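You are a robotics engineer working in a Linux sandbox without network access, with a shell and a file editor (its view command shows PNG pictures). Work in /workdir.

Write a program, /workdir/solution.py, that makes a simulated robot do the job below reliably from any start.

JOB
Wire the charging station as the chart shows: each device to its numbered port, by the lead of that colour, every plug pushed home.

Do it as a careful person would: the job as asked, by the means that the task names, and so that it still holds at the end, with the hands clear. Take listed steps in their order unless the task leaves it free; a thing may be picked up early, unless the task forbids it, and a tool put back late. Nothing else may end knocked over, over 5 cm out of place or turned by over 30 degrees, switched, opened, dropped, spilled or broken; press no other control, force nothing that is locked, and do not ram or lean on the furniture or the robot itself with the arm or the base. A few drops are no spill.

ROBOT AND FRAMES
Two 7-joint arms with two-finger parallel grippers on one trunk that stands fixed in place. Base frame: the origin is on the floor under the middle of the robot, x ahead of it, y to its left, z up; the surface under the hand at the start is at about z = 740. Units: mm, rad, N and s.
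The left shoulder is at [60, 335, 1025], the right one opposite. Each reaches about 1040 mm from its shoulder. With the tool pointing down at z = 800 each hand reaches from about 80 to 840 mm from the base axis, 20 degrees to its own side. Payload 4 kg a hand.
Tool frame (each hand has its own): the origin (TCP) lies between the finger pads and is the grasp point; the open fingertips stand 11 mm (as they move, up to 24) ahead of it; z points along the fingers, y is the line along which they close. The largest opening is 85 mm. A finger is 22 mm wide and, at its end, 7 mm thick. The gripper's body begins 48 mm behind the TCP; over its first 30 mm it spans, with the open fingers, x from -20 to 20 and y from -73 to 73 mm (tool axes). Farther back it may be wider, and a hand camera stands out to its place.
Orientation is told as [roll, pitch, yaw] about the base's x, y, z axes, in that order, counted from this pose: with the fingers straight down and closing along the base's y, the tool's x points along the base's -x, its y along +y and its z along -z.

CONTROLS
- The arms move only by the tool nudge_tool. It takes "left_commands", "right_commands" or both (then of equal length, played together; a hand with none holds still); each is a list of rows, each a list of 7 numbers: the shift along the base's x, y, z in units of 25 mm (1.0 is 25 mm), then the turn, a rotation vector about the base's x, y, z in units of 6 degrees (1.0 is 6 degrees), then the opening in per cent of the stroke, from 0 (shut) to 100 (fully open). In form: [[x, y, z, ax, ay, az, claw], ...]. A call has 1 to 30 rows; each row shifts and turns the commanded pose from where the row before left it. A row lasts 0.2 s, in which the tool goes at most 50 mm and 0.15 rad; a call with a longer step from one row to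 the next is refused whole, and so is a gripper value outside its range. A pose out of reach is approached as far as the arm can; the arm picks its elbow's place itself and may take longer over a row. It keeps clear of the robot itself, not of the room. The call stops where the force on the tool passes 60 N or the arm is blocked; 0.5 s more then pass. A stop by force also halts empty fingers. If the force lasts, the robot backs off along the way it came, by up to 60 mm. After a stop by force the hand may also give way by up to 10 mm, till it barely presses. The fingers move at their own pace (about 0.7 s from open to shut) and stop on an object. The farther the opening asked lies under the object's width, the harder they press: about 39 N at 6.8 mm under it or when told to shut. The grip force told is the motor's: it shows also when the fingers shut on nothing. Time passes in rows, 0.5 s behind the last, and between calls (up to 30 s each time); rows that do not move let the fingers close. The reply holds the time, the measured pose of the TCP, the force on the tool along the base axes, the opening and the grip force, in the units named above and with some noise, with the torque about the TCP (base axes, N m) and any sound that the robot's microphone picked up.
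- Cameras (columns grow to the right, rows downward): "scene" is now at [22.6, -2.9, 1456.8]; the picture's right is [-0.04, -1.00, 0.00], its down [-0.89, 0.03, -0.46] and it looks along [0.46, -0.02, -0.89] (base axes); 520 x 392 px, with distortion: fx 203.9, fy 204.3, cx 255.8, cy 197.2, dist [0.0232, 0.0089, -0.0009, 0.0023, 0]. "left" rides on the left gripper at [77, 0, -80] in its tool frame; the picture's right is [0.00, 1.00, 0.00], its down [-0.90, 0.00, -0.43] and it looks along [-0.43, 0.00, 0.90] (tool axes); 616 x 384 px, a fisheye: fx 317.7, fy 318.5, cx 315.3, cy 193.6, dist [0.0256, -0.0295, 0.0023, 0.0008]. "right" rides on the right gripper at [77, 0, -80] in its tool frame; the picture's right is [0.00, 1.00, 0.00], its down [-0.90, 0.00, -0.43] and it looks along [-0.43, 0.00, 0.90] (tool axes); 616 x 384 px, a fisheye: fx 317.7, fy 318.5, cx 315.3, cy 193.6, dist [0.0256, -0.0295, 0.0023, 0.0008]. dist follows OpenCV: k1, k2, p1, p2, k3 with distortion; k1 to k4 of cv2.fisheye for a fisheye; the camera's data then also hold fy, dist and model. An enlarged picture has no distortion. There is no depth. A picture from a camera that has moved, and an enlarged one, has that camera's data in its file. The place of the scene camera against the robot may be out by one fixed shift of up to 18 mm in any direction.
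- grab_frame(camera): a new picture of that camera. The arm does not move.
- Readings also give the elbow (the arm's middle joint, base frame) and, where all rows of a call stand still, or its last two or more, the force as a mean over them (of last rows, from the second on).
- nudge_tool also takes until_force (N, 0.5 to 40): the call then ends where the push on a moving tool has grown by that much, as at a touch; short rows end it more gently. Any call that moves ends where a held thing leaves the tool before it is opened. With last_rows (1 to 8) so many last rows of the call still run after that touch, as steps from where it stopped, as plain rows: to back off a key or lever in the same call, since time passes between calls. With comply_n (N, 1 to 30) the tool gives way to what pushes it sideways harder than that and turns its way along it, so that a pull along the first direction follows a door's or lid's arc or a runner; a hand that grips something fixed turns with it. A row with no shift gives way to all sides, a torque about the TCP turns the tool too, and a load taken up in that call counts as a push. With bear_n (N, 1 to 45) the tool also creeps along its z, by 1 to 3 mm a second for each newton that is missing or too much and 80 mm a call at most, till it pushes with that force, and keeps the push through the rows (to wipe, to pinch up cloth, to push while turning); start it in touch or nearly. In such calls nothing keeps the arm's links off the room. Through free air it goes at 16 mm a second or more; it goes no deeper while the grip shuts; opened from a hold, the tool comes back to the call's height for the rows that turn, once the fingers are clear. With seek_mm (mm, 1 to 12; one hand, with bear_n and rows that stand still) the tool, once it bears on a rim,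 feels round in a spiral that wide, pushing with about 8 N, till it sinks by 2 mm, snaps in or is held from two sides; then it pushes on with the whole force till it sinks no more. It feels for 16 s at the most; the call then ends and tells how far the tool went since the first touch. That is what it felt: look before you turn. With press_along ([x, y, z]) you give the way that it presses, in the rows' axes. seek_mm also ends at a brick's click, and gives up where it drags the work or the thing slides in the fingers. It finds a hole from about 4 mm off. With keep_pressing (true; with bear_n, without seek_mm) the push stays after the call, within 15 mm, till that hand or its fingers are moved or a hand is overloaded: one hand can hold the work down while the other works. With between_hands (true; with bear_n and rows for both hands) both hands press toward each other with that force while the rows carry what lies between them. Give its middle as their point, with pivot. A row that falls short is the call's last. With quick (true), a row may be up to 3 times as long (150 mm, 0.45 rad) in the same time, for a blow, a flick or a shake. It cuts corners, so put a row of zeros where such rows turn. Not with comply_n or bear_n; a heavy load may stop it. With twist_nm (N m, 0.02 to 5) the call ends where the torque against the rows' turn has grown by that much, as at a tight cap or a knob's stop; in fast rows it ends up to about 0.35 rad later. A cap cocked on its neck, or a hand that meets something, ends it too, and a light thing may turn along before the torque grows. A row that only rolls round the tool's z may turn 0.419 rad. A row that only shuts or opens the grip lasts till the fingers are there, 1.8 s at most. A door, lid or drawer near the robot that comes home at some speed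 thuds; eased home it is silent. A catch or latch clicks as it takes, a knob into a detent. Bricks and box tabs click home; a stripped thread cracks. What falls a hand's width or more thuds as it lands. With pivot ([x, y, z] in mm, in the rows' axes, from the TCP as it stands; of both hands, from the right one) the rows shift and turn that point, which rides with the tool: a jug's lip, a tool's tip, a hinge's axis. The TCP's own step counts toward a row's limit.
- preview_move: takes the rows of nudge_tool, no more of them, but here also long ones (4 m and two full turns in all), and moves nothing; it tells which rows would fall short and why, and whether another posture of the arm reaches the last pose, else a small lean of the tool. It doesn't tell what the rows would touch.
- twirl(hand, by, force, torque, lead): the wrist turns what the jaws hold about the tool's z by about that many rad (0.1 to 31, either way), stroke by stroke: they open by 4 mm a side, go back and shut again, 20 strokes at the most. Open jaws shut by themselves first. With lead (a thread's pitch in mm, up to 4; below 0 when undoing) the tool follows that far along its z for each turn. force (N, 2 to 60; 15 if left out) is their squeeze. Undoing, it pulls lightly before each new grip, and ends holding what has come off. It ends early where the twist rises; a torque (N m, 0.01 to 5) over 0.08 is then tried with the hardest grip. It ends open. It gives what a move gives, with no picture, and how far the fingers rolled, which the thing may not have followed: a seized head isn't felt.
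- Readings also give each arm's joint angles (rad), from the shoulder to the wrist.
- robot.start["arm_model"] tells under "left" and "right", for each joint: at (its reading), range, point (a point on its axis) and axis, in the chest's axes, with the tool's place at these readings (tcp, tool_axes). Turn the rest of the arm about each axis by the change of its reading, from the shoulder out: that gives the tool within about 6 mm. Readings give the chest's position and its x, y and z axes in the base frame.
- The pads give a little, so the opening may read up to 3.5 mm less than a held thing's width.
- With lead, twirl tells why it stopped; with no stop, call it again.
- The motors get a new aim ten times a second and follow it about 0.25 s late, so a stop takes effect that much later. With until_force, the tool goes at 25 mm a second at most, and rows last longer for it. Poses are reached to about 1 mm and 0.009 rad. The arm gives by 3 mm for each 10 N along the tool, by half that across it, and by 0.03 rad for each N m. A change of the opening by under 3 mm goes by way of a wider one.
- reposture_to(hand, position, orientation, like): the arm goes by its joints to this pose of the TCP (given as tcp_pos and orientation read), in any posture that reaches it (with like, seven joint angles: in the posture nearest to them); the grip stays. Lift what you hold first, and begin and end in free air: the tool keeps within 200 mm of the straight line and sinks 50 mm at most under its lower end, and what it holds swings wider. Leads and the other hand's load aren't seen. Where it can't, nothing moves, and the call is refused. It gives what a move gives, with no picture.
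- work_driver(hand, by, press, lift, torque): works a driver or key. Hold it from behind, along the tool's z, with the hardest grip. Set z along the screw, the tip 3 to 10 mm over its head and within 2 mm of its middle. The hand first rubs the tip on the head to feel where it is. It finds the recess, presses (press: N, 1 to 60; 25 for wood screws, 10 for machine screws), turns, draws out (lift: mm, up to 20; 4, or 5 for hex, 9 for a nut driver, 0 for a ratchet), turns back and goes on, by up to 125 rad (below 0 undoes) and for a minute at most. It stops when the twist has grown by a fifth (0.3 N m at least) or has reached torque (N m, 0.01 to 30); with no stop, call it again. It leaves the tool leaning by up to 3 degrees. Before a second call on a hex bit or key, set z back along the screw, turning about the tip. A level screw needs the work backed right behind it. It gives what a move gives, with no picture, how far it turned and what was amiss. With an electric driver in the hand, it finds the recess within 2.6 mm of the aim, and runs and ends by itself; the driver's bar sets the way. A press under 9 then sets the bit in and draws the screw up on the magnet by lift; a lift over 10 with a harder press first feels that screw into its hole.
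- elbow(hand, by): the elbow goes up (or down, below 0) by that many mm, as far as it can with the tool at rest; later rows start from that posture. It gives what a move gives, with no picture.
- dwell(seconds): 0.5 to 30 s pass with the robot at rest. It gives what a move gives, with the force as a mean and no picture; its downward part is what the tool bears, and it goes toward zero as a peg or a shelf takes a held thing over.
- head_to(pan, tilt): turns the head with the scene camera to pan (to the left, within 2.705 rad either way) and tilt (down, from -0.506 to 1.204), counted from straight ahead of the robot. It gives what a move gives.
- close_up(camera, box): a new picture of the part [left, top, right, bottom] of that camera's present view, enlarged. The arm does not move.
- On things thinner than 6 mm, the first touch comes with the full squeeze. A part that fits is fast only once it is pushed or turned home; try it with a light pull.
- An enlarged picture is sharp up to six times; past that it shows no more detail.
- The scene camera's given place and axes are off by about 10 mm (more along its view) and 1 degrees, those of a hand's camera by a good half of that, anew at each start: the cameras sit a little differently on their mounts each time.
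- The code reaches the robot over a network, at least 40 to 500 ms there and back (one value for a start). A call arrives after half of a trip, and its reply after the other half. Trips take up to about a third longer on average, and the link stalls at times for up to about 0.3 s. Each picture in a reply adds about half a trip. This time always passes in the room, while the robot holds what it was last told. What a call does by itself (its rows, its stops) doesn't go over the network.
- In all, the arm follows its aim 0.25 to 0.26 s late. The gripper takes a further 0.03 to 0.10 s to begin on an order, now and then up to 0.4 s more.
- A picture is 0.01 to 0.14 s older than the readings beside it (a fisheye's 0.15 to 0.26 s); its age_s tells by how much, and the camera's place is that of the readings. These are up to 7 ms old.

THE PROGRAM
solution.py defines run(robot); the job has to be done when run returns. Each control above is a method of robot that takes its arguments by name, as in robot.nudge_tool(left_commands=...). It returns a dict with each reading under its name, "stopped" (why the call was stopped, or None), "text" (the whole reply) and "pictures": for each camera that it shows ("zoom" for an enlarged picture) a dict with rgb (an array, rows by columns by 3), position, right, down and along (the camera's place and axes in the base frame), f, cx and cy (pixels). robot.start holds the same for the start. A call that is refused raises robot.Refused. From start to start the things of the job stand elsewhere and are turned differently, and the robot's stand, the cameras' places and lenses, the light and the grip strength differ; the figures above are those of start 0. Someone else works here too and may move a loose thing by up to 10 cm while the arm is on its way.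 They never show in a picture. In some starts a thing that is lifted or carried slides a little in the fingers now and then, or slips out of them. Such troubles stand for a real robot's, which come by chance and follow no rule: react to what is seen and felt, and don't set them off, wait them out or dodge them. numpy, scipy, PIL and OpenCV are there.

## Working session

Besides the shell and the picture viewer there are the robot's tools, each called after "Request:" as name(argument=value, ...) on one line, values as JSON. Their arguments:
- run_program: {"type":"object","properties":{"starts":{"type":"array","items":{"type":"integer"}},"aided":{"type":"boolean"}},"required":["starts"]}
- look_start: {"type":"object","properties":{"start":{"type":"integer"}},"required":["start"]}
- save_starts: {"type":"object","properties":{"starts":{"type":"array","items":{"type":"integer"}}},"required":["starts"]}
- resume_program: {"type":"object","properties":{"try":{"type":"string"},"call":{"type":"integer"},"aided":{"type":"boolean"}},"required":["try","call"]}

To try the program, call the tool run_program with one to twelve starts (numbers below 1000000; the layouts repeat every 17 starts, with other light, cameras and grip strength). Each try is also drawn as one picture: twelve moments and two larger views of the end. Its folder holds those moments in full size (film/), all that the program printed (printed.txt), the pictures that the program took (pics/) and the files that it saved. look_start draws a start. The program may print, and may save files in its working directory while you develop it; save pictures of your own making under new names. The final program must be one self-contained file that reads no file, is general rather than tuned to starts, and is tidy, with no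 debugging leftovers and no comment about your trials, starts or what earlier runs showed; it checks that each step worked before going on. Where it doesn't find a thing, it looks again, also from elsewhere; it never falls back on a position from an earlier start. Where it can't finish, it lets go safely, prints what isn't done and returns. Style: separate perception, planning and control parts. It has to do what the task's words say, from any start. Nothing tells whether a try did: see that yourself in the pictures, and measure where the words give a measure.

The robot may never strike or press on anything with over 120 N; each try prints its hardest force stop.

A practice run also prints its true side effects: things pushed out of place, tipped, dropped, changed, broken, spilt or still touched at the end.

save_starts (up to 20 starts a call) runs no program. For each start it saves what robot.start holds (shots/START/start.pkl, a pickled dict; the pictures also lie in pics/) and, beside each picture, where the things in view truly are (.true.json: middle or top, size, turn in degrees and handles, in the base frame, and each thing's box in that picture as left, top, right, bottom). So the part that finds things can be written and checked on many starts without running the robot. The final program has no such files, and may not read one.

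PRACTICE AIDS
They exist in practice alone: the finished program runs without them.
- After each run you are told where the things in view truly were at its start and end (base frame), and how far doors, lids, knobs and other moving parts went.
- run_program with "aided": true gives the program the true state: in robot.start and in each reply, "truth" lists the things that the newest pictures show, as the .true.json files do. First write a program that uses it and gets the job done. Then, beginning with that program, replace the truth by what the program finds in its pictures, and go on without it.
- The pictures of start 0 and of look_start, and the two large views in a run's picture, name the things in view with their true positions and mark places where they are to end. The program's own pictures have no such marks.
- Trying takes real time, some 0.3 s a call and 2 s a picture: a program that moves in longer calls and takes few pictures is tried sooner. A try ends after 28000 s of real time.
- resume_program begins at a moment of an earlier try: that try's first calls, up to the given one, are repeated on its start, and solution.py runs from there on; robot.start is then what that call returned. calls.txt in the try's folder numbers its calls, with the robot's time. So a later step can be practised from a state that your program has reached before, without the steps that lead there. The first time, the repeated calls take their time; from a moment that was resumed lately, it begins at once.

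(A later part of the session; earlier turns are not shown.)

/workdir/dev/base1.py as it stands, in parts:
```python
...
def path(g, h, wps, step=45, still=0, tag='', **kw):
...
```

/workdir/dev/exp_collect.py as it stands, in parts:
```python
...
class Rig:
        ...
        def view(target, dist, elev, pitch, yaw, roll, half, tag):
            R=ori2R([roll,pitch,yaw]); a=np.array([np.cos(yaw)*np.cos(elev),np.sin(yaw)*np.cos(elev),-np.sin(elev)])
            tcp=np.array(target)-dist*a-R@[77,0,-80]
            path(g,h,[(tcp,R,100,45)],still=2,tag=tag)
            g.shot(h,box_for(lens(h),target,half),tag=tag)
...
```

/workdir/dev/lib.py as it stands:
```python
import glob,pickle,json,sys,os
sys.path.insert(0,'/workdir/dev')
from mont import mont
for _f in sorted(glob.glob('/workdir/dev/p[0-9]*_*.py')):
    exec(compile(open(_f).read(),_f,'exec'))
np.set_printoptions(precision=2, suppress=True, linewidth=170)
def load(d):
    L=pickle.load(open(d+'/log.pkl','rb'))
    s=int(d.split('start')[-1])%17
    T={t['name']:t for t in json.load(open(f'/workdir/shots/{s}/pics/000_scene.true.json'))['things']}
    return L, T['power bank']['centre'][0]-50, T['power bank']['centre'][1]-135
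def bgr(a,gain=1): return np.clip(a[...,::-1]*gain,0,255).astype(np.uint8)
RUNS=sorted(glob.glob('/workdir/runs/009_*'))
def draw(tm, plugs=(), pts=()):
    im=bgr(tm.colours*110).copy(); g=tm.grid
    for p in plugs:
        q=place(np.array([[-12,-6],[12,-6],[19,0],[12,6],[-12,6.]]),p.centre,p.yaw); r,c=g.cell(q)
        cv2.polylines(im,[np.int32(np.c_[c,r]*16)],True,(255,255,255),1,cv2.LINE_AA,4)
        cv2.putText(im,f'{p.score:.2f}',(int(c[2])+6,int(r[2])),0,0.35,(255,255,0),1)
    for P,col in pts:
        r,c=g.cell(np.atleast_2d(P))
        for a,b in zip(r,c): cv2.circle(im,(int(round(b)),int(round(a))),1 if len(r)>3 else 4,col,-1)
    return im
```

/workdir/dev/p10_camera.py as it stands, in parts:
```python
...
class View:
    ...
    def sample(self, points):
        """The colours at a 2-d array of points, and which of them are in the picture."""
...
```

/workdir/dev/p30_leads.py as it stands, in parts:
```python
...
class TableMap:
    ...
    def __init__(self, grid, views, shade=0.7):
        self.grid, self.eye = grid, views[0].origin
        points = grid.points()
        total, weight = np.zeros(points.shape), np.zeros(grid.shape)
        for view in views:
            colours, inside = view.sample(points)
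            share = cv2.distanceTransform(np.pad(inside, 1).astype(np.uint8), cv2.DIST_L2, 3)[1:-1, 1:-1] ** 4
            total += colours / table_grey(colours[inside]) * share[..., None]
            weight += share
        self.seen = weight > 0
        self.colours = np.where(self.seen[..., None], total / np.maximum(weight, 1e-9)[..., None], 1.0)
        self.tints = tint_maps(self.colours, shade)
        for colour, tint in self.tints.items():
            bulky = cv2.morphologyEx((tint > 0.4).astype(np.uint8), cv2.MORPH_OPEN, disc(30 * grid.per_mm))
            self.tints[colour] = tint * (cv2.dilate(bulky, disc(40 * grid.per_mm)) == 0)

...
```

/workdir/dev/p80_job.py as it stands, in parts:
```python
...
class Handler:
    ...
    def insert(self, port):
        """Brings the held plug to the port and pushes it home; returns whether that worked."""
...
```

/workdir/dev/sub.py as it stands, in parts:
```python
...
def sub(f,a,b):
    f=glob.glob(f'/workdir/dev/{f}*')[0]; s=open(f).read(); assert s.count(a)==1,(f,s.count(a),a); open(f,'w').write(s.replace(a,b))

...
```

```bash
cd /workdir; sed -n 1,300p dev/p80_job.py
```

```text
# ----------------------------------------------------------------------------
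# Control: finding the station
# ----------------------------------------------------------------------------

HEAD_POSES = ((0.0, 1.0), (0.25, 0.9), (-0.25, 0.9), (0.0, 1.15), (0.0, 0.75))
# Viewpoints of a left hand: distance, elevation, and the tool's yaw, pitch and roll.
CHARGER_VIEWPOINTS = ((200, 0.62, 0.0, -0.55, 0.0), (185, 0.75, -0.25, -0.35, 0.0), (185, 0.75, 0.55, -0.35, 0.0),
                      (185, 0.75, 0.0, -0.35, -0.3), (165, 0.85, 0.0, -0.05, 0.0))
DEVICE_VIEWPOINTS = ((175, 0.9, 0.0, -0.1, 0.0), (200, 0.55, 0.0, -0.6, 0.0), (190, 0.7, 0.3, -0.4, 0.0))


def face_corners(middle, yaw, width, height):
    return [middle + left * width / 2 * across(yaw) + up * height / 2 * UP for left in (-1, 1) for up in (-1, 1)]


def sight_charger(rig):
    """Finds the charger's ports with the scene camera; returns the close-up and their pixels in it."""
    for pan, tilt in HEAD_POSES:
        rig.turn_head(pan, tilt)
        area = rig.scene_close_up(place(patch((-230, 230), (-400, 400), 500), np.array([600, 0, TABLE_Z]), 0.0))
        for middle, yaw in charger_candidates(area)[:3]:
            view = rig.scene_close_up(place(patch((-90, 90), (-150, 150), 500), middle, yaw))
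            pixels = find_charger_ports(view, middle, yaw, 45)
            if pixels is not None:
                return view, pixels
    raise Trouble("the charger was not found")


def look_from(arm, target, station_yaw, viewpoint, width):
    """A close-up of the upright face round a target, or None if the arm cannot get to the viewpoint."""
    distance, elevation, yaw, pitch, roll = viewpoint
    yaw = station_yaw + arm.side * yaw
    lens = target - distance * (np.cos(elevation) * heading(yaw) - np.sin(elevation) * UP)
    goal = pose(lens - tool_axes(arm.side * roll, pitch, yaw) @ CAMERA_IN_TOOL, yaw, pitch, arm.side * roll)
    if not arm.reaches(goal) or arm.move(goal, settle=2):
        return None
    return arm.look(face_corners(target, station_yaw, width, 90))


def calibrate_hand(arm, middle, yaw):
    """Corrects the hand camera's mount from several views of the charger; returns its ports' middle and yaw."""
    sightings = []
    for viewpoint in CHARGER_VIEWPOINTS:
        view = look_from(arm, middle, yaw, viewpoint, 190 if sightings else 230)
        pixels = view and find_charger_ports(view, middle, yaw, 15 if sightings else 45)
        if pixels is not None:
            sightings.append((view, pixels))
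            middle, yaw = row_pose(view, pixels)
    if len(sightings) >= 3:
        middle, yaw, mount, miss = fit_charger(sightings, middle, yaw)
        if miss < 1.5:
            arm.mount = mount
            return middle, yaw
    raise Trouble(f"the {arm.name} hand did not get a clear sight of the charger")


def find_device_ports(arm, middle, yaw):
    """The ports on the arm's side of the charger as (offset from `middle`, the device's colour)."""
    target = middle + arm.side * (CHARGER_SIZE[1] / 2 + STATION_HALF_WIDTH) / 2 * across(yaw)
    width = STATION_HALF_WIDTH - CHARGER_SIZE[1] / 2
    groups = []
    for viewpoint in DEVICE_VIEWPOINTS:
        view = look_from(arm, target, yaw, viewpoint, width + 20)
        for point, contrast in find_slots(view, target, yaw, (22, width), 6) if view else []:
            if contrast > 0.4:
                group = next((g for g in groups if abs((g[0][1] - point) @ across(yaw)) < 5), None)
                groups.append([(view, point)]) if group is None else group.append((view, point))
    ports = []
    for group in groups:
        if len(group) > 1:
            views, points = zip(*group)
            point, miss = triangulate(views, points)
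            if miss < 1.5 and abs(point[2] - middle[2]) < 4:
                point = np.mean([view.hit(view.project(p), middle, UP) for view, p in group], axis=0)
                ports.append((point - middle, face_colour(views[-1], point, yaw)))
    return ports


def find_wires(rig, middle, yaw):
    """Reads the chart, turning the head if need be."""
    home = rig.head
    try:
        for pan, tilt in (home, *HEAD_POSES[1:]):
            rig.turn_head(pan, tilt)
            for width in (720, 520):
                view = rig.scene_close_up(face_corners(chart_grid(middle, yaw).middle, yaw, width, 300))
                wires = read_chart(view, middle, yaw)
                if wires:
                    return wires
        raise Trouble("the chart could not be read")
    finally:
        rig.turn_head(*home)


def find_station(rig):
    """Measures all ports, reads the chart and registers the scene camera against the hands."""
    view, pixels = sight_charger(rig)
    middle, yaw = row_pose(view, pixels)
    middles, devices = {}, []
    for arm in rig.arms.values():
        arm.claw = 100.0
        middle, yaw = calibrate_hand(arm, middle, yaw)
        middles[arm.name] = middle
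        devices += find_device_ports(arm, middle, yaw)
        arm.park()
    if len(devices) != len(COLOURS):
        raise Trouble(f"{len(devices)} device ports were found")
    devices.sort(key=lambda device: -device[0] @ across(yaw))
    leftward = devices[0][0] - devices[-1][0]
    station = Station(middles, float(np.arctan2(-leftward[0], leftward[1])), [])
    rig.scene_mount = fit_mount(view, pixels, port_row(station.middle, station.yaw, CHARGER_PITCH))

    wires = find_wires(rig, station.middle, station.yaw)
    numbered = port_row(np.zeros(3), station.yaw, CHARGER_PITCH)
    for wire, device in zip(wires, match_devices(wires, [shade for _, shade in devices])):
        station.ports += [Port(f"the charger's port {wire.number}", wire.colour, numbered[wire.number - 1]),
                          Port(f"device {device + 1} from the left", wire.colour, devices[device][0])]
    return station


def take_survey(rig, station):
    near, far = WORK_DEPTH
    halves = [sorted((-side * 30, side * (WORK_HALF_WIDTH + 10))) for side in SIDE.values()]
    return Survey(station, [rig.scene_close_up(station.on_table(patch((near, far + 45), half, 900))) for half in halves])


# ----------------------------------------------------------------------------
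# Control: handling the plugs
# ----------------------------------------------------------------------------

HOVER_Z = TABLE_Z + 120.0
CARRY_Z = TABLE_Z + 80.0
GRIP_Z = TABLE_Z + FINGER_REACH + 1.3
STAND_OFF = 12.0
TIP_AHEAD = BODY_LENGTH / 2 + NOSE_LENGTH
TUG = 5.0
SEATING_FORCE = 6.0
PORT_OPENING = 21.0
TIPPING_ROLL = 0.8
# A lead held by its bend: the rise at which it hangs free, the way up as (share of the shift, rise),
# and the way down as (distance ahead of its spot, rise).
HANGING = 255.0
WAY_UP = ((0.0, 20), (0.27, 110), (0.82, 220))
WAY_DOWN = ((TOUCH_DOWN, 230), (200, 208), (130, 185), (70, 140), (25, 80), (3, 30), (0, 9))


def at_height(place_, z):
    """A point or a pose, moved up or down to z."""
    return np.array([*place_[:2], z, *place_[3:]])


class Handler:
    """Carries out moves with one arm."""

    def __init__(self, arm, station):
        self.arm, self.rig, self.station = arm, arm.rig, station
        self.grey = np.full(3, 120.0)
        self.below = GRIP_Z - TABLE_Z - BODY_HEIGHT / 2
        self.tipping_side = arm.side

    # The poses of a move

    def hover_pose(self, point, yaw):
        return pose(at_height(point + 47 * heading(yaw), HOVER_Z), yaw)

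    def port_pose(self, port, depth, rise=0.0):
        """The hand with a held plug's tip `depth` inside the port."""
        ahead = (depth - TIP_AHEAD - GRIP_BEHIND) * heading(self.station.yaw)
        return pose(self.station.point(port, self.arm.name) + ahead + (self.below + rise) * UP, self.station.yaw)

    def laying_poses(self, grip, spot, turn):
        """Down on to a spot; a plug that is held by its cable is drawn straight on the way."""
        drag = (0.0 if grip.on_body else min(grip.reach, 50.0)) * heading(spot.yaw)
        return [pose(at_height(spot.point + share * drag, z), self.arm.wrist_yaw(spot.yaw + turn))
                for share, z in ((1.0, CARRY_Z), (0.6, GRIP_Z + 16), (0.0, GRIP_Z + 8))]

    def overhead(self, spot):
        """A point over the legs of a lead whose bend is at a spot, drawn in to where the hand gets high up."""
        shoulder = np.append(SHOULDER[self.arm.name], spot.point[2])
        away = spot.point + 110 * heading(spot.yaw) - shoulder
        return shoulder + unit(away) * min(np.linalg.norm(away), HIGH_REACH - 20)

    def flight(self, point, yaw, bend, spot):
        """The poses that lift a lead which is held at a point near its bend, and those that lay it down on a spot."""
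        turn, off_middle = wrap(spot.yaw - bend.yaw), (point - bend.point) * [1, 1, 0]
        goal = spot.point + Rotation.from_rotvec(turn * UP).apply(off_middle)
        top, shift = HANGING + np.linalg.norm(off_middle), self.overhead(bend) - point
        up = [(point + share * shift, rise) for share, rise in (*WAY_UP, (1.0, top))]
        down = [(self.overhead(spot), top)]
        down += [(goal + ahead * heading(spot.yaw), rise) for ahead, rise in ((TOUCH_DOWN, top), *WAY_DOWN)]
        return [[pose(at_height(at, GRIP_Z + rise), course) for at, rise in way]
                for way, course in ((up, yaw), (down, yaw + turn))]

    def turns(self, move):
        """The turns of the hand against a grip that suit a move, the easiest for the wrist first."""
        return sorted((0.0,) if move.port else (0.0, np.pi),
                      key=lambda turn: abs(self.arm.wrist_yaw(move.grip.yaw + turn) - self.arm.side))

    def can_do(self, move, spot, turn):
        yaw = self.arm.wrist_yaw(move.grip.yaw + turn)
        tighter = yaw - self.arm.side * 0.1
        way = [self.hover_pose(move.grip.point, yaw), pose(at_height(move.grip.point, GRIP_Z - 5), tighter),
               pose(at_height(move.grip.point, CARRY_Z), yaw)]
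        if move.port:
            return self.arm.reaches(*way, self.port_pose(move.port, -45, 30), self.port_pose(move.port, 24))
        if move.bend:
            up, down = self.flight(move.grip.point, yaw, move.bend, spot)
            return self.arm.reaches(*way[:2], *up, *down, at_height(down[-1], GRIP_Z - 5))
        return self.arm.reaches(*way, *self.laying_poses(move.grip, spot, turn))

    # Taking hold

    def look_down(self, point, yaw, size):
        """A fine map of the surroundings of a point, from right above it."""
        self.arm.go(self.hover_pose(point, yaw), settle=2)
        view = self.arm.look(place(patch((-size / 2, size / 2), (-size / 2, size / 2), size), point, yaw))
        self.grey = table_grey(view.rgb)
        return TableMap(plan_grid(point, yaw, (size, size), 2.5), [view], 0.45)

    def check_grip(self, grip, turn, fixtures):
        """Looks at the lead from above and returns the grip as it has to be now."""
        colour = grip.end.colour
        level = TABLE_Z + (BODY_HEIGHT - 1 if grip.on_body else CABLE_WIDTH / 2)
        table = self.look_down(at_height(grip.point, level), self.arm.wrist_yaw(grip.yaw + turn), 100)
        points = {other: table.points_of(other, 0.4 if grip.on_body else 0.6)[::4] for other in COLOURS}
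        own, others = points.pop(colour), np.vstack([fixtures, *points.values()])
        if grip.on_body:
            plugs = [plug for plug in table.plugs(colour) if np.linalg.norm(plug.centre - grip.end.point) < 18]
            plug = min(plugs, key=lambda plug: np.linalg.norm(plug.centre - grip.end.point), default=None)
            if plug is None or np.cos(plug.yaw - grip.yaw) < 0.85:
                raise Trouble(f"the {colour} plug is not where it was seen")
            grip = body_grip(self.station, End(colour, plug, grip.end.line), own, others, BODY_WIDTH + 1)
        else:
            near = own[np.linalg.norm((own - grip.point)[:, :2], axis=1) < 10]
            if len(near) < 20:
                raise Trouble(f"the {colour} cable is not where it was seen")
            point = near.mean(axis=0)
            grip = next((replace(grip, point=point, opening=opening) for opening in CABLE_OPENINGS
                         if fingers_fit(point, grip.yaw, opening, CABLE_WIDTH + 6, own, others)),
                        replace(grip, point=point) if grip.crowded else None)
        if grip is None:
            raise Trouble(f"there is no room for the fingers at the {colour} lead")
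        return grip

    def feel_down(self, goal):
        """Goes down towards a pose, and on till something is touched; returns whether it was."""
        near = shifted(goal, 9 * UP)
        return bool(self.arm.aim[2] > near[2] and self.arm.move(near, step=5, until_force=3)
                    or self.arm.move(shifted(goal, -9 * UP), step=1.5, until_force=3))

    def take(self, grip, turn):
        """Closes the fingers on the lead, their tips just off the table.  Returns
        whether the plug is held squarely enough for a port."""
        arm = self.arm
        over = pose(at_height(grip.point, CARRY_Z), arm.aim[5] + wrap(grip.yaw + turn - arm.aim[5]))
        arm.claw = grip.opening / STROKE * 100
        arm.go(over, at_height(over, GRIP_Z + 38), step=25)
        touched = self.feel_down(at_height(over, GRIP_Z))
        surface = arm.measured[2] - FINGER_REACH
        if surface > TABLE_Z + 10:
            raise Trouble("the fingers met something above the table")
        arm.go(at_height(over, arm.measured[2] + (1.3 if grip.on_body else 0.7)))
        arm.set_opening(0)
        self.below = arm.measured[2] - surface - BODY_HEIGHT / 2
        low, high = (BODY_HEIGHT - 2, BODY_WIDTH + 1.4) if grip.on_body else (1.0, CABLE_WIDTH + 2)
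        if not low < arm.width < high:
            arm.set_opening(max(grip.opening, arm.width + 5))
            raise Trouble(f"the fingers did not close on the {grip.end.colour} lead alone")
        return touched and surface < TABLE_Z + 2.5 and arm.width > BODY_WIDTH - 1.5

    # Laying down

    def carry(self, *waypoints):
        """Lifts what is held, away from the ports, and moves on with it; stops if the lead tugs."""
        start = self.arm.aim
        if self.station.local(start[:3])[0] > -50:
            start = shifted(start, 8 * UP - 20 * heading(self.station.yaw))
        self.arm.go(start, at_height(start, CARRY_Z), *waypoints, step=20, until_force=TUG)

    def lay(self, grip, spot, turn):
        arm = self.arm
        if not grip.on_body and self.station.local(grip.point)[0] > HAND_DEPTH[0] + 55:
            arm.go(shifted(arm.aim, 8 * UP - 35 * heading(grip.yaw)), step=20, until_force=TUG)
        self.carry(*self.laying_poses(grip, spot, turn))
        if grip.on_body and arm.width < (BODY_HEIGHT + BODY_WIDTH) / 2:
            self.tip_over()
        else:
            self.put_down()

    def lift_over(self, grip, bend, spot):
        """Lifts a lead by its bend till it hangs free, and lays it out straight."""
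        up, down = self.flight(grip.point, self.arm.aim[5], bend, spot)
        self.arm.go(*up, step=20, until_force=TUG)
        self.arm.go(*down[:2], step=25, settle=4)
        self.arm.go(*down[2:], step=18)
        self.put_down()
        self.leave(grip.end.colour)

    def leave(self, colour):
```

```bash
cd /workdir; sed -n 300,570p dev/p80_job.py; cat dev/x_trace.py; cat tmp/x_lift.py; cat tmp/t.py
```

```text
    def leave(self, colour):
        """Rises from a bend that was laid down.  A narrow loop may cling to a finger; then that turns edgeways."""
        arm, laid = self.arm, self.arm.aim
        point = at_height(laid[:3], TABLE_Z + CABLE_WIDTH / 2)
        for turn in (1.4, -1.4, 0.0):
            self.rise()
            if distance_to(self.look_down(point, laid[5], 80).points_of(colour, 0.6), point[None])[0] < 20:
                return
            low = at_height(laid, GRIP_Z + 10)
            turned = pose(low[:3], laid[5] + turn)
            if arm.reaches(low, turned):
                arm.go(at_height(laid, HOVER_Z), low, turned, step=20, until_force=TUG)

    def put_down(self):
        self.feel_down(at_height(self.arm.aim, GRIP_Z))
        self.arm.set_opening(self.arm.width + 12)

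    def tip_over(self):
        """Lets go of a plug that is held on its edge, so far rolled that it falls flat."""
        arm = self.arm
        for side in (self.tipping_side, -self.tipping_side):
            rolled = pose(at_height(arm.aim[:3] - side * 15 * across(arm.aim[5]), GRIP_Z + 20), arm.aim[5],
                          roll=side * TIPPING_ROLL)
            if arm.reaches(rolled, at_height(rolled, GRIP_Z - 5)):
                self.tipping_side = -side
                arm.go(at_height(arm.aim, GRIP_Z + 20), rolled)
                self.feel_down(at_height(rolled, GRIP_Z))
                arm.go(shifted(arm.aim, 4 * UP))
                arm.set_opening(arm.width + 10)
                arm.move(shifted(arm.aim, 20 * hand_axes(arm.aim)[:, 2]), step=5, until_force=TUG)
                return
        self.put_down()

    def rise(self):
        """Lifts the hand, and opens it wide as soon as it is above the cables, so that nothing stays in it."""
        arm = self.arm
        if arm.aim[2] < CARRY_Z:
            arm.move(at_height(arm.aim, arm.aim[2] + 22), step=5, until_force=3)
        arm.set_opening(max(arm.width, 46))
        arm.move(pose(at_height(arm.aim[:3], max(arm.aim[2], HOVER_Z)), arm.aim[5]), step=25)

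    def withdraw(self):
        """Lifts the hand clear, laying down first what it may still hold, and parks it."""
        arm = self.arm
        if arm.claw == 0 and arm.width > 1.0:
            depth = self.station.local(arm.aim[:3])[0]
            if depth > -85:
                arm.move(shifted(arm.aim, -(85 + depth) * heading(self.station.yaw)), step=5, until_force=2 * TUG)
            self.put_down()
        self.rise()
        arm.park()

    # Plugging in

    def see_hold(self, colour):
        hand = self.arm.measured
        ahead, left, up = hand_axes(hand).T
        view = self.arm.look([hand[:3] + x * ahead + y * left - self.below * up for x in (-28, 55) for y in (-16, 16)])
        return view, measure_hold(view, hand, colour, self.below, self.grey)

    def line_up(self, port):
        """Sees the plug and the port in one picture.  Returns the pose that
        puts the tip in the port's mouth, or None if the plug sits badly."""
        arm, yaw = self.arm, self.station.yaw
        view, hold = self.see_hold(port.colour)
        if hold is None or abs(hold.pitch) > 0.16 or abs(hold.ahead - GRIP_BEHIND) > 4:
            return None
        mouth = at_height(self.station.point(port, arm.name), TABLE_Z + PORT_RISE)
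        for point, contrast in find_slots(view, mouth, yaw, (15, 20), 1):
            if contrast > 0.3:
                mouth = view.hit(view.project(point), mouth, UP)
        tilt = hold.pitch if abs(hold.pitch) > 0.05 else 0.0
        tip = np.array([hold.ahead + TIP_AHEAD * np.cos(tilt), hold.left, -hold.below - TIP_AHEAD * np.sin(tilt)])
        return pose(mouth - hand_axes(pose(mouth, yaw, -tilt)) @ tip, yaw, -tilt)

    def depth(self, mouth):
        return float((self.arm.measured[:3] - mouth[:3]) @ heading(self.station.yaw))

    def push_home(self, mouth):
        """Pushes till the plug snaps in or stands firm at its full depth; returns whether it did."""
        self.rig.sounds.clear()
        for force in (16.0, 21.0):
            way = (14 + 0.7 * force) * heading(self.station.yaw)
            self.arm.move(shifted(self.arm.aim, way), step=1.0, until_force=force)
            if self.rig.heard("snap"):
                return self.bear_on()
            if self.depth(mouth) < 2.5:
                return False
        return self.depth(mouth) > NOSE_LENGTH - 1.0 and self.bear_on()

    def bear_on(self):
        """Holds the plug against the bottom of its port, ready for the fingers to open; returns whether it is there."""
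        forward = heading(self.station.yaw)
        for _ in range(6):
            self.arm.move(shifted(self.arm.aim, 1.5 * forward), settle=3)
            if self.arm.reading("ft_force") @ forward < -SEATING_FORCE:
                return True
        return False

    def release(self):
        """Opens the fingers while they bear on the plug, and then takes the push off."""
        held = self.arm.measured
        self.arm.set_opening(max(PORT_OPENING, self.arm.width + 6))
        self.arm.move(shifted(held, -heading(self.station.yaw)))

    def insert(self, port):
        """Brings the held plug to the port and pushes it home; returns whether that worked."""
        arm, forward = self.arm, heading(self.station.yaw)
        centring = 0.25 * ((arm.camera().origin - arm.measured[:3]) @ across(arm.aim[5])) * across(self.station.yaw)
        self.carry(self.port_pose(port, -45, 30), self.port_pose(port, -STAND_OFF - 12))
        arm.go(shifted(self.port_pose(port, -STAND_OFF), centring), step=6, settle=2)
        for rise in (0.0, 1.7, -1.7):
            mouth = self.line_up(port)
            if mouth is None:
                return False
            mouth = shifted(mouth, rise * UP)
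            arm.go(shifted(mouth, -5 * forward), step=4, settle=2)
            error = (arm.aim - arm.measured)[:3]
            arm.go(shifted(arm.aim, 2 * forward + error - (error @ forward) * forward), step=2)
            if self.push_home(mouth):
                return True
            arm.go(shifted(mouth, -STAND_OFF * forward + centring - rise * UP), step=4, settle=2)
        return False

    # Whole moves

    def carry_out(self, move, spot, turn, planner):
        """Returns whether the move did what it was meant to."""
        self.arm.claw = move.grip.opening / STROKE * 100
        grip = self.check_grip(move.grip, turn, planner.survey.fixtures)
        square = self.take(grip, turn)
        if move.bend:
            self.lift_over(grip, move.bend, spot)
            return True
        if move.port and square and self.insert(move.port):
            self.release()
            move.port.home = True
            return True
        if move.port:
            spot = next((spot for spot in planner.free_spots(move.grip, planner.before(move.port))
                         if self.arm.reaches(*self.laying_poses(grip, spot, turn))), None)
            if spot is None:
                raise Trouble("there is no room to lay the plug down")
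        self.lay(grip, spot, turn)
        return move.port is None

    def inspect(self, port):
        """The plug in a port as seen from above, or None."""
        yaw = self.station.yaw
        seat = self.station.point(port, self.arm.name) - BODY_LENGTH / 2 * heading(yaw)
        table = self.look_down(seat + (BODY_HEIGHT / 2 - 1) * UP, yaw, 80)
        fitting = [plug for plug in table.plugs(port.colour)
                   if np.linalg.norm((plug.centre - seat)[:2]) < 10 and np.cos(plug.yaw - yaw) > 0.95]
        return fitting[0] if fitting else None

    def make_sure(self, port):
        """Looks at a plug in its port and presses it home once more."""
        arm, yaw = self.arm, self.station.yaw
        arm.claw = PORT_OPENING / STROKE * 100
        plug = self.inspect(port)
        if plug is None:
            port.home = False
            raise Trouble(f"no {port.colour} plug shows in {port.name}")
        gap = (self.station.point(port, arm.name) - plug.centre) @ heading(yaw) - BODY_LENGTH / 2
        port.home = port.home and gap < 1.5
        grip = pose(at_height(plug.centre - GRIP_BEHIND * heading(yaw), GRIP_Z + PORT_RISE - BODY_HEIGHT / 2), yaw)
        arm.go(shifted(grip, 60 * UP), shifted(grip, 25 * UP), step=25)
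        arm.go(grip, step=4, settle=1, until_force=3)
        arm.set_opening(0)
        if abs(arm.width - BODY_WIDTH) < 2.5:
            mouth = shifted(grip, (gap - NOSE_LENGTH - 1.0) * heading(yaw))
            port.home = self.bear_on() if port.home else self.push_home(mouth)
        self.release()
        self.rise()


# ----------------------------------------------------------------------------
# The job
# ----------------------------------------------------------------------------

MOST_STEPS = 60


class Job:
    def __init__(self, rig, station):
        self.rig, self.station = rig, station
        self.planner = Planner(station)
        self.handlers = [Handler(arm, station) for arm in rig.arms.values()]

    def nearest_first(self, *points):
        return sorted(self.handlers, key=lambda handler: max(
            np.linalg.norm(point[:2] - SHOULDER[handler.arm.name]) for point in points))

    def choose(self, survey):
        """The planner's best move that a hand can reach, as (handler, move, spot, turn of the hand)."""
        for move in self.planner.moves(survey):
            for spot in [None] if move.port else move.spots:
                goal = self.station.point(move.port) if move.port else spot.point
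                for handler in self.nearest_first(move.grip.point, goal):
                    for turn in handler.turns(move):
                        if handler.can_do(move, spot, turn):
                            return handler, move, spot, turn
        return None

    @staticmethod
    def attempt(action, *arguments):
        """Runs an action and returns its result, or False if it ran into trouble."""
        try:
            return action(*arguments)
        except Trouble as trouble:
            print(f"Trying again: {trouble}.")
            return False

    def check_ports(self, ports):
        for handler in self.handlers:
            own = [port for port in ports if self.nearest_first(self.station.point(port))[0] is handler]
            for port in sorted(own, key=lambda port: -handler.arm.side * port.offset @ across(self.station.yaw)):
                if self.attempt(handler.make_sure, port) is False:
                    self.attempt(handler.withdraw)
            self.attempt(handler.arm.park)

    def work(self):
        """Looks, makes one move and looks again, until all plugs have been seen to be home."""
        checked, other_views = False, list(HEAD_POSES[1:])
        for _ in range(MOST_STEPS):
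            survey = take_survey(self.rig, self.station)
            unsure = [port for port in self.station.ports if port.occupied and not port.home]
            if all(port.home for port in self.station.ports):
                if checked:
                    return
                self.check_ports(self.station.ports)
                checked = True
                continue
            checked = False
            choice = self.attempt(self.choose, survey)
            if choice:
                handler, move, spot, turn = choice
                self.planner.note(move, self.attempt(handler.carry_out, move, spot, turn, self.planner))
                self.attempt(handler.withdraw)
            elif unsure:
                self.check_ports(unsure)
            elif other_views:
                self.rig.turn_head(*other_views.pop(0))
                self.planner.setbacks.clear()
            else:
                return


def run(robot):
    rig = Rig(robot)
    station = None
    try:
        for attempts_left in (2, 1, 0):
            for arm in rig.arms.values():
                arm.park()
            try:
                station = find_station(rig)
                break
            except Trouble:
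                if not attempts_left:
                    raise
        Job(rig, station).work()
    except Trouble as trouble:
        print(f"Stopped: {trouble}.")
    if station is None:
        print("Not done: nothing is wired.")
        return
    undone = [f"the {port.colour} plug is not home in {port.name}" for port in station.ports if not port.home]
    print(f"Not done: {'; '.join(undone)}." if undone else "All eight plugs are home.")
import pickle, traceback, time
np.set_printoptions(precision=2, suppress=True, linewidth=200)
TXT=[]; LOG=[]; RIG=[]
def _t(): return RIG[0].readings['time_s'] if RIG else 0
def T(*a): TXT.append(f"{_t():6.1f} "+' '.join(str(x) for x in a))
_print=print
def print(*a): T('PRINT',*a); (_print(*a) if not str(a[0]).startswith('Trying') else None)
_call=Rig.call; NC=[0]
def call(self,control,**kw):
    if not RIG: RIG.append(self)
    r=_call(self,control,**kw); NC[0]+=1
    if control=='nudge_tool':
        h='left' if 'left_commands' in kw else 'right'
        snd=[l for l in r['text'].splitlines() if l.startswith('heard')]
        T(f'   #{NC[0]}',h[0],r[h+'_tcp_pos'],r[h+'_orientation'],'F',r[h+'_ft_force'],'w',r[h+'_grip_width'],kw.get('until_force',''),(r['stopped'] or '').replace('the force on the tool changed by as much as was asked','FORCE')[:90].split(';')[0],*snd)
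    elif control=='preview_move' and 'every row' not in r['text']: T('   preview',r['text'][:110])
    elif control=='reposture_to': T('   reposture',kw['hand'],r['stopped'])
    elif control=='close_up': LOG.append(dict(kind='pic',t=_t(),n=NC[0],cam=kw['camera'],pic=r['pictures']['zoom'],read={k:v for k,v in self.readings.items() if k not in('pictures','arm_model')}))
    return r
Rig.call=call
def spy(owner,name,fmt):
    f=getattr(owner,name) if owner else globals()[name]
    def g(*a,**k):
        r=f(*a,**k); T(name,fmt(r,*a)); return r
    setattr(owner,name,g) if owner else globals().__setitem__(name,g)
def _sv(r,rig,st):
    LOG.append(dict(kind='survey',t=_t(),n=NC[0],station=dict(middles=st.middles,yaw=st.yaw,ports=[dict(vars(p)) for p in st.ports]),mount=rig.scene_mount,mounts={h:a.mount for h,a in rig.arms.items()}))
    return f'#{NC[0]} '+''.join(p.colour[0].upper() if p.home else (p.colour[0] if p.occupied else '.') for p in sorted(st.ports,key=lambda p:-p.offset[1]))+' '+' '.join(f"{c[0]}{np.int32(st.local(e.point))}{int(np.degrees(e.plug.yaw)) if e.plug else '?'}" for c in COLOURS for e in r.ends[c])
spy(None,'take_survey',_sv)
def _ch(r,job,sv):
    if r is None: return None
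    h,m,spot,turn=r; LOG.append(dict(kind='choice',point=m.grip.point,goal=spot.point if spot else job.station.point(m.port)))
    return f"{h.arm.name} {m.grip.end.colour} {np.int32(job.station.local(m.grip.point))} reach {m.grip.reach} open {m.grip.opening} -> {m.port.name if m.port else (np.int32(job.station.local(spot.point)).tolist(),round(float(spot.yaw),2))}{' LIFT' if m.bend else ''}{' CROWDED' if m.grip.crowded else ''} turn {turn:.1f}"
spy(Job,'choose',_ch)
spy(None,'fit_charger',lambda r,*a:f'{len(a[0])} {r}')
spy(None,'find_station',lambda r,*a:f'{r.middles} {r.yaw:.4f} '+' '.join(f'{p.colour[0]}{p.offset}' for p in r.ports))
spy(None,'measure_hold',lambda r,*a:r and np.array([r.ahead,r.left,r.below,r.pitch]))
spy(Handler,'line_up',lambda r,h,p:r is not None and f'{r} vs plan {(r-h.port_pose(p,0))[:3]} slots {SL[-1]}')
spy(Handler,'check_grip',lambda r,h,g,*a:f'{r.point-g.point} {wrap(r.yaw-g.yaw):.2f} open {r.opening}')
spy(Handler,'depth',lambda r,*a:round(r,2))
spy(Handler,'inspect',lambda r,h,p:f'{p.name} {r and (r.centre-h.station.point(p,h.arm.name))[:2]} {r and round(r.score,2)}')
SL=[]; _fs=find_slots
def find_slots(*a):
    r=_fs(*a); SL.append([round(c,2) for _,c in r]); return r
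import os
MOST_STEPS=26
_fst=find_station
def find_station(rig):
    if rig.robot.start['time_s']>0:
        d,n=open('/workdir/tmp/resume.txt').read().split()
        e=[e for e in pickle.load(open(f'/workdir/runs/{d}/log.pkl','rb')) if e['kind']=='survey' and e['n']<=int(n)][-1]; s=e['station']
        rig.scene_mount=e['mount']
        for h,m in e['mounts'].items(): rig.arms[h].mount=m
        rig.turn_head(*HEAD_POSES[0])
        return Station(s['middles'],s['yaw'],[Port(**p) for p in s['ports']])
    return _fst(rig)
_run=run
def run(robot):
    if robot.start['time_s']>0:
        pics={h:robot.grab_frame(camera=h)['pictures'][h] for h in HANDS}
        robot.start.update(robot.dwell(seconds=0.5)); robot.start['pictures']=pics
    try: _run(robot)
    except Exception: T(traceback.format_exc()); raise
    finally:
        open('log.txt','w').write('\n'.join(TXT)+'\n'); pickle.dump(LOG,open('log.pkl','wb'))
import re
START=int(re.findall(r'start(\d+)',os.getcwd())[-1]) if 'start' in os.getcwd() else 0
VAR=(START//17)%3
MOST_STEPS=1
def overhead(self,spot,ahead=0.0,z=255):
    shoulder = np.append(SHOULDER[self.arm.name], spot.point[2])
    away = spot.point + ahead * heading(spot.yaw) - shoulder
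    return shoulder + unit(away) * min(np.linalg.norm(away), HIGH_REACH - 20-(z-255)*0.6)
def flight(self, point, yaw, bend, spot):
    turn, off_middle = wrap(spot.yaw - bend.yaw), (point - bend.point) * [1, 1, 0]
    goal = spot.point + Rotation.from_rotvec(turn * UP).apply(off_middle)
    top=HANGING + np.linalg.norm(off_middle); hi=top+(85 if VAR==1 else 0)
    shift = overhead(self,bend,-60 if VAR==2 else 0,hi) - point
    up = [(point + share * shift, rise) for share, rise in (*WAY_UP, (1.0, hi))]
    down = [(overhead(self,spot), top)]
    down += [(goal + ahead * heading(spot.yaw), rise) for ahead, rise in ((TOUCH_DOWN, top), *WAY_DOWN)]
    return [[pose(at_height(at, GRIP_Z + rise), course) for at, rise in way] for way, course in ((up, yaw), (down, yaw + turn))]
Handler.flight=flight
def lift_over(self, grip, bend, spot):
    arm=self.arm
    def snap():
        p=arm.measured[:3]
        self.rig.scene_close_up([[p[0]+x,p[1]+y,z] for x in (-60,300) for y in (-200,200) for z in (740,p[2])])
        self.rig.call('close_up',camera=arm.name,box=[116,0,500,384])
    up, down = self.flight(grip.point, self.arm.aim[5], bend, spot)
    self.arm.go(*up[:2], step=20, until_force=TUG); snap()
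    self.arm.go(*up[2:], step=20, until_force=TUG); snap()
    self.arm.go(down[0], step=25, settle=4); snap()
    self.arm.go(down[1], step=25, settle=4)
    self.arm.go(*down[2:], step=18)
    self.put_down()
    self.leave(grip.end.colour)
Handler.lift_over=lift_over
def work(self):
    T('VAR',VAR,os.getcwd())
    self.planner.effort=lambda c,e=self.planner.effort,p=self.planner: e(c)-1000*bool(p.neighbours(c))
    for k in range(3):
        survey=take_survey(self.rig,self.station)
        choice=self.attempt(self.choose,survey)
        if not choice or not choice[1].bend: break
        handler, move, spot, turn = choice
        ok=self.attempt(handler.carry_out, move, spot, turn, self.planner)
        self.planner.note(move,ok); self.attempt(handler.withdraw)
        if ok: break
    take_survey(self.rig,self.station)
Job.work=work
import sys; sys.path.insert(0,'/workdir/dev')
from lib import *
from v_first import firsts
ims=[];lab=[]
for k,d,(e,st,views,ch) in firsts():
    sv=Survey(st,views); P=Planner(st); P.survey=sv
    cs=[c for c in COLOURS if any(distance_to(sv.lead_points[o],sv.lead_points[c][::5]).min()<3 for o in COLOURS if o!=c)]
    if not cs: continue
    pts=np.vstack([sv.lead_points[c] for c in cs]); m=(pts.min(0)+pts.max(0))/2
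    g=plan_grid(at_height(m,744),0,(290,230),1.9); tm=TableMap(g,views)
    ims.append(bgr(tm.colours*125)); lab.append(str(k))
mont(ims,5,'tmp/a.png',lab,0.9)
L=pickle.load(open('runs/023_start55/log.pkl','rb')); P=[e for e in L if e['kind']=='pic']
c=charger_candidates(View(P[0]['pic']))[:3]; print(c); v=View(P[1]['pic']); middle,yaw=c[0]
for depth in range(-45,46,15):
    s=find_slots(v,middle+depth*heading(yaw),yaw,(44,234),10); print(depth,[(p[1:].round(1).tolist(),round(q,2)) for p,q in sorted(s,key=lambda x:-x[0][1])])
```

```bash
cd /workdir; cat dev/lib.py dev/sub.py dev/v_first.py dev/build.sh dev/mont.py; python - <<'E'
import sys; sys.path.insert(0,'dev')
from sub import *
sub('p30',"""            colours, inside = view.sample(points)
            share =""","""            colours, inside = view.sample(points)
            if not inside.any():
                continue
            share =""")
E
dev/build.sh dev/x_trace.py; python tmp/t.py
```

```text
import glob,pickle,json,sys,os
sys.path.insert(0,'/workdir/dev')
from mont import mont
for _f in sorted(glob.glob('/workdir/dev/p[0-9]*_*.py')):
    exec(compile(open(_f).read(),_f,'exec'))
np.set_printoptions(precision=2, suppress=True, linewidth=170)
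def load(d):
    L=pickle.load(open(d+'/log.pkl','rb'))
    s=int(d.split('start')[-1])%17
    T={t['name']:t for t in json.load(open(f'/workdir/shots/{s}/pics/000_scene.true.json'))['things']}
    return L, T['power bank']['centre'][0]-50, T['power bank']['centre'][1]-135
def bgr(a,gain=1): return np.clip(a[...,::-1]*gain,0,255).astype(np.uint8)
RUNS=sorted(glob.glob('/workdir/runs/009_*'))
def draw(tm, plugs=(), pts=()):
    im=bgr(tm.colours*110).copy(); g=tm.grid
    for p in plugs:
        q=place(np.array([[-12,-6],[12,-6],[19,0],[12,6],[-12,6.]]),p.centre,p.yaw); r,c=g.cell(q)
        cv2.polylines(im,[np.int32(np.c_[c,r]*16)],True,(255,255,255),1,cv2.LINE_AA,4)
        cv2.putText(im,f'{p.score:.2f}',(int(c[2])+6,int(r[2])),0,0.35,(255,255,0),1)
    for P,col in pts:
        r,c=g.cell(np.atleast_2d(P))
        for a,b in zip(r,c): cv2.circle(im,(int(round(b)),int(round(a))),1 if len(r)>3 else 4,col,-1)
    return im
import glob
def sub(f,a,b):
    f=glob.glob(f'/workdir/dev/{f}*')[0]; s=open(f).read(); assert s.count(a)==1,(f,s.count(a),a); open(f,'w').write(s.replace(a,b))

def cut(part,start,end,new):
    import glob
    f=glob.glob(f'/workdir/dev/{part}*.py')[0]; s=open(f).read()
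    a=s.index(start); b=s.index(end,a) if end else len(s)
    open(f,'w').write(s[:a]+new+s[b:])
import sys; sys.path.insert(0,'/workdir/dev')
from lib import *
from v_sv import surveys,picture
def firsts():
    best={}
    for d in sorted(glob.glob('/workdir/runs/0*_start*')):
        if os.path.exists(d+'/log.pkl') and int(d.split('/')[-1][:3])>=11: best.setdefault(int(d.split('start')[-1])%17,[]).append(d)
    for k in sorted(best):
        for d in best[k][::-1]:
            try: s=next(surveys(d,0,120),None)
            except Exception as e: s=None
            if s: yield k,d,s; break
if __name__=='__main__':
    ims=[];lab=[]
    for k,d,(e,st,views,ch) in firsts():
        ims.append(picture(Survey(st,views),views)); lab.append(f"{k} {st.middle[:2].round()}")
    mont(ims,3,'/workdir/tmp/a.png',lab,0.62); print(lab)
#!/bin/bash
# build.sh [extra files]: concatenates the parts (and extras) into solution.py
cd /workdir
python3 - "$@" <<'P'
import sys,glob
parts=[open(f).read().strip('\n') for f in sorted(glob.glob('dev/p[0-9]*_*.py'))+sys.argv[1:]]
open('solution.py','w').write('\n\n\n'.join(parts)+'\n')
P
python3 -m py_compile solution.py && wc -l solution.py
import cv2, numpy as np, sys
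def mont(ims, cols, out, labels=None, scale=1.0):
    h=max(i.shape[0] for i in ims); w=max(i.shape[1] for i in ims)
    rows=[]
    for r in range(0,len(ims),cols):
        hh=max(i.shape[0] for i in ims[r:r+cols])
        row=np.zeros((hh,w*cols,3),np.uint8)
        for k,i in enumerate(ims[r:r+cols]):
            row[:i.shape[0],k*w:k*w+i.shape[1]]=i
            if labels: cv2.putText(row,str(labels[r+k]),(k*w+4,18),0,0.6,(0,255,255),1)
        rows.append(row)
    m=np.vstack(rows)
    if scale!=1: m=cv2.resize(m,None,fx=scale,fy=scale,interpolation=cv2.INTER_AREA if scale<1 else cv2.INTER_CUBIC)
    cv2.imwrite(out,m)
if __name__=='__main__':
    d=sys.argv[1]; cols=int(sys.argv[2]); sc=float(sys.argv[3]); names=sys.argv[4:]
    import glob
    fs=[glob.glob(f'{d}/pics/{n}*.png')[0] for n in names]
    mont([cv2.imread(f) for f in fs],cols,'/workdir/tmp/a.png',names,sc)
1877 solution.py
[(array([545.35, -42.16, 768.  ]), np.float64(0.4499999999999998)), (array([ 935.08, -285.43,  768.  ]), np.float64(0.29999999999999977)), (array([ 993.77, -271.88,  768.  ]), np.float64(0.4499999999999998))]
-45 [([-161.6, 758.2], 0.16)]
-30 [([-75.3, 778.5], 0.48), ([-75.9, 772.2], 0.15)]
-15 [([-37.4, 782.0], 0.75), ([-40.7, 776.0], 0.54), ([-41.1, 769.8], 0.57), ([-77.4, 768.1], 0.32), ([-78.0, 753.9], 0.5)]
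0 [([-1.8, 783.0], 0.84), ([-3.2, 775.6], 0.95), ([-38.7, 770.9], 0.34), ([-38.8, 758.1], 0.8), ([-42.1, 751.9], 0.56), ([-75.3, 786.2], 0.6), ([-84.3, 779.7], 0.44)]
15 [([33.9, 783.8], 0.36), ([33.5, 773.5], 0.23), ([-1.5, 772.6], 0.36), ([-1.9, 759.9], 0.88), ([-3.3, 752.3], 0.96), ([-43.6, 779.6], 0.32), ([-77.4, 763.6], 0.61), ([-81.0, 779.0], 0.25), ([-87.1, 756.6], 0.42)]
30 [([35.1, 761.5], 0.41), ([34.6, 750.9], 0.26), ([31.8, 771.9], 0.44), ([-1.4, 750.0], 0.37), ([-2.4, 782.7], 0.71), ([-37.8, 784.4], 0.65), ([-44.0, 771.7], 0.68), ([-45.0, 757.3], 0.25), ([-83.7, 756.6], 0.23)]
45 [([36.5, 785.9], 0.7), ([32.9, 750.0], 0.45), ([29.8, 781.0], 0.62), ([-0.2, 786.3], 0.73), ([-0.3, 769.2], 0.29), ([-2.3, 761.4], 0.72), ([-5.6, 772.5], 0.26), ([-39.0, 762.9], 0.57), ([-45.4, 749.8], 0.63)]
```

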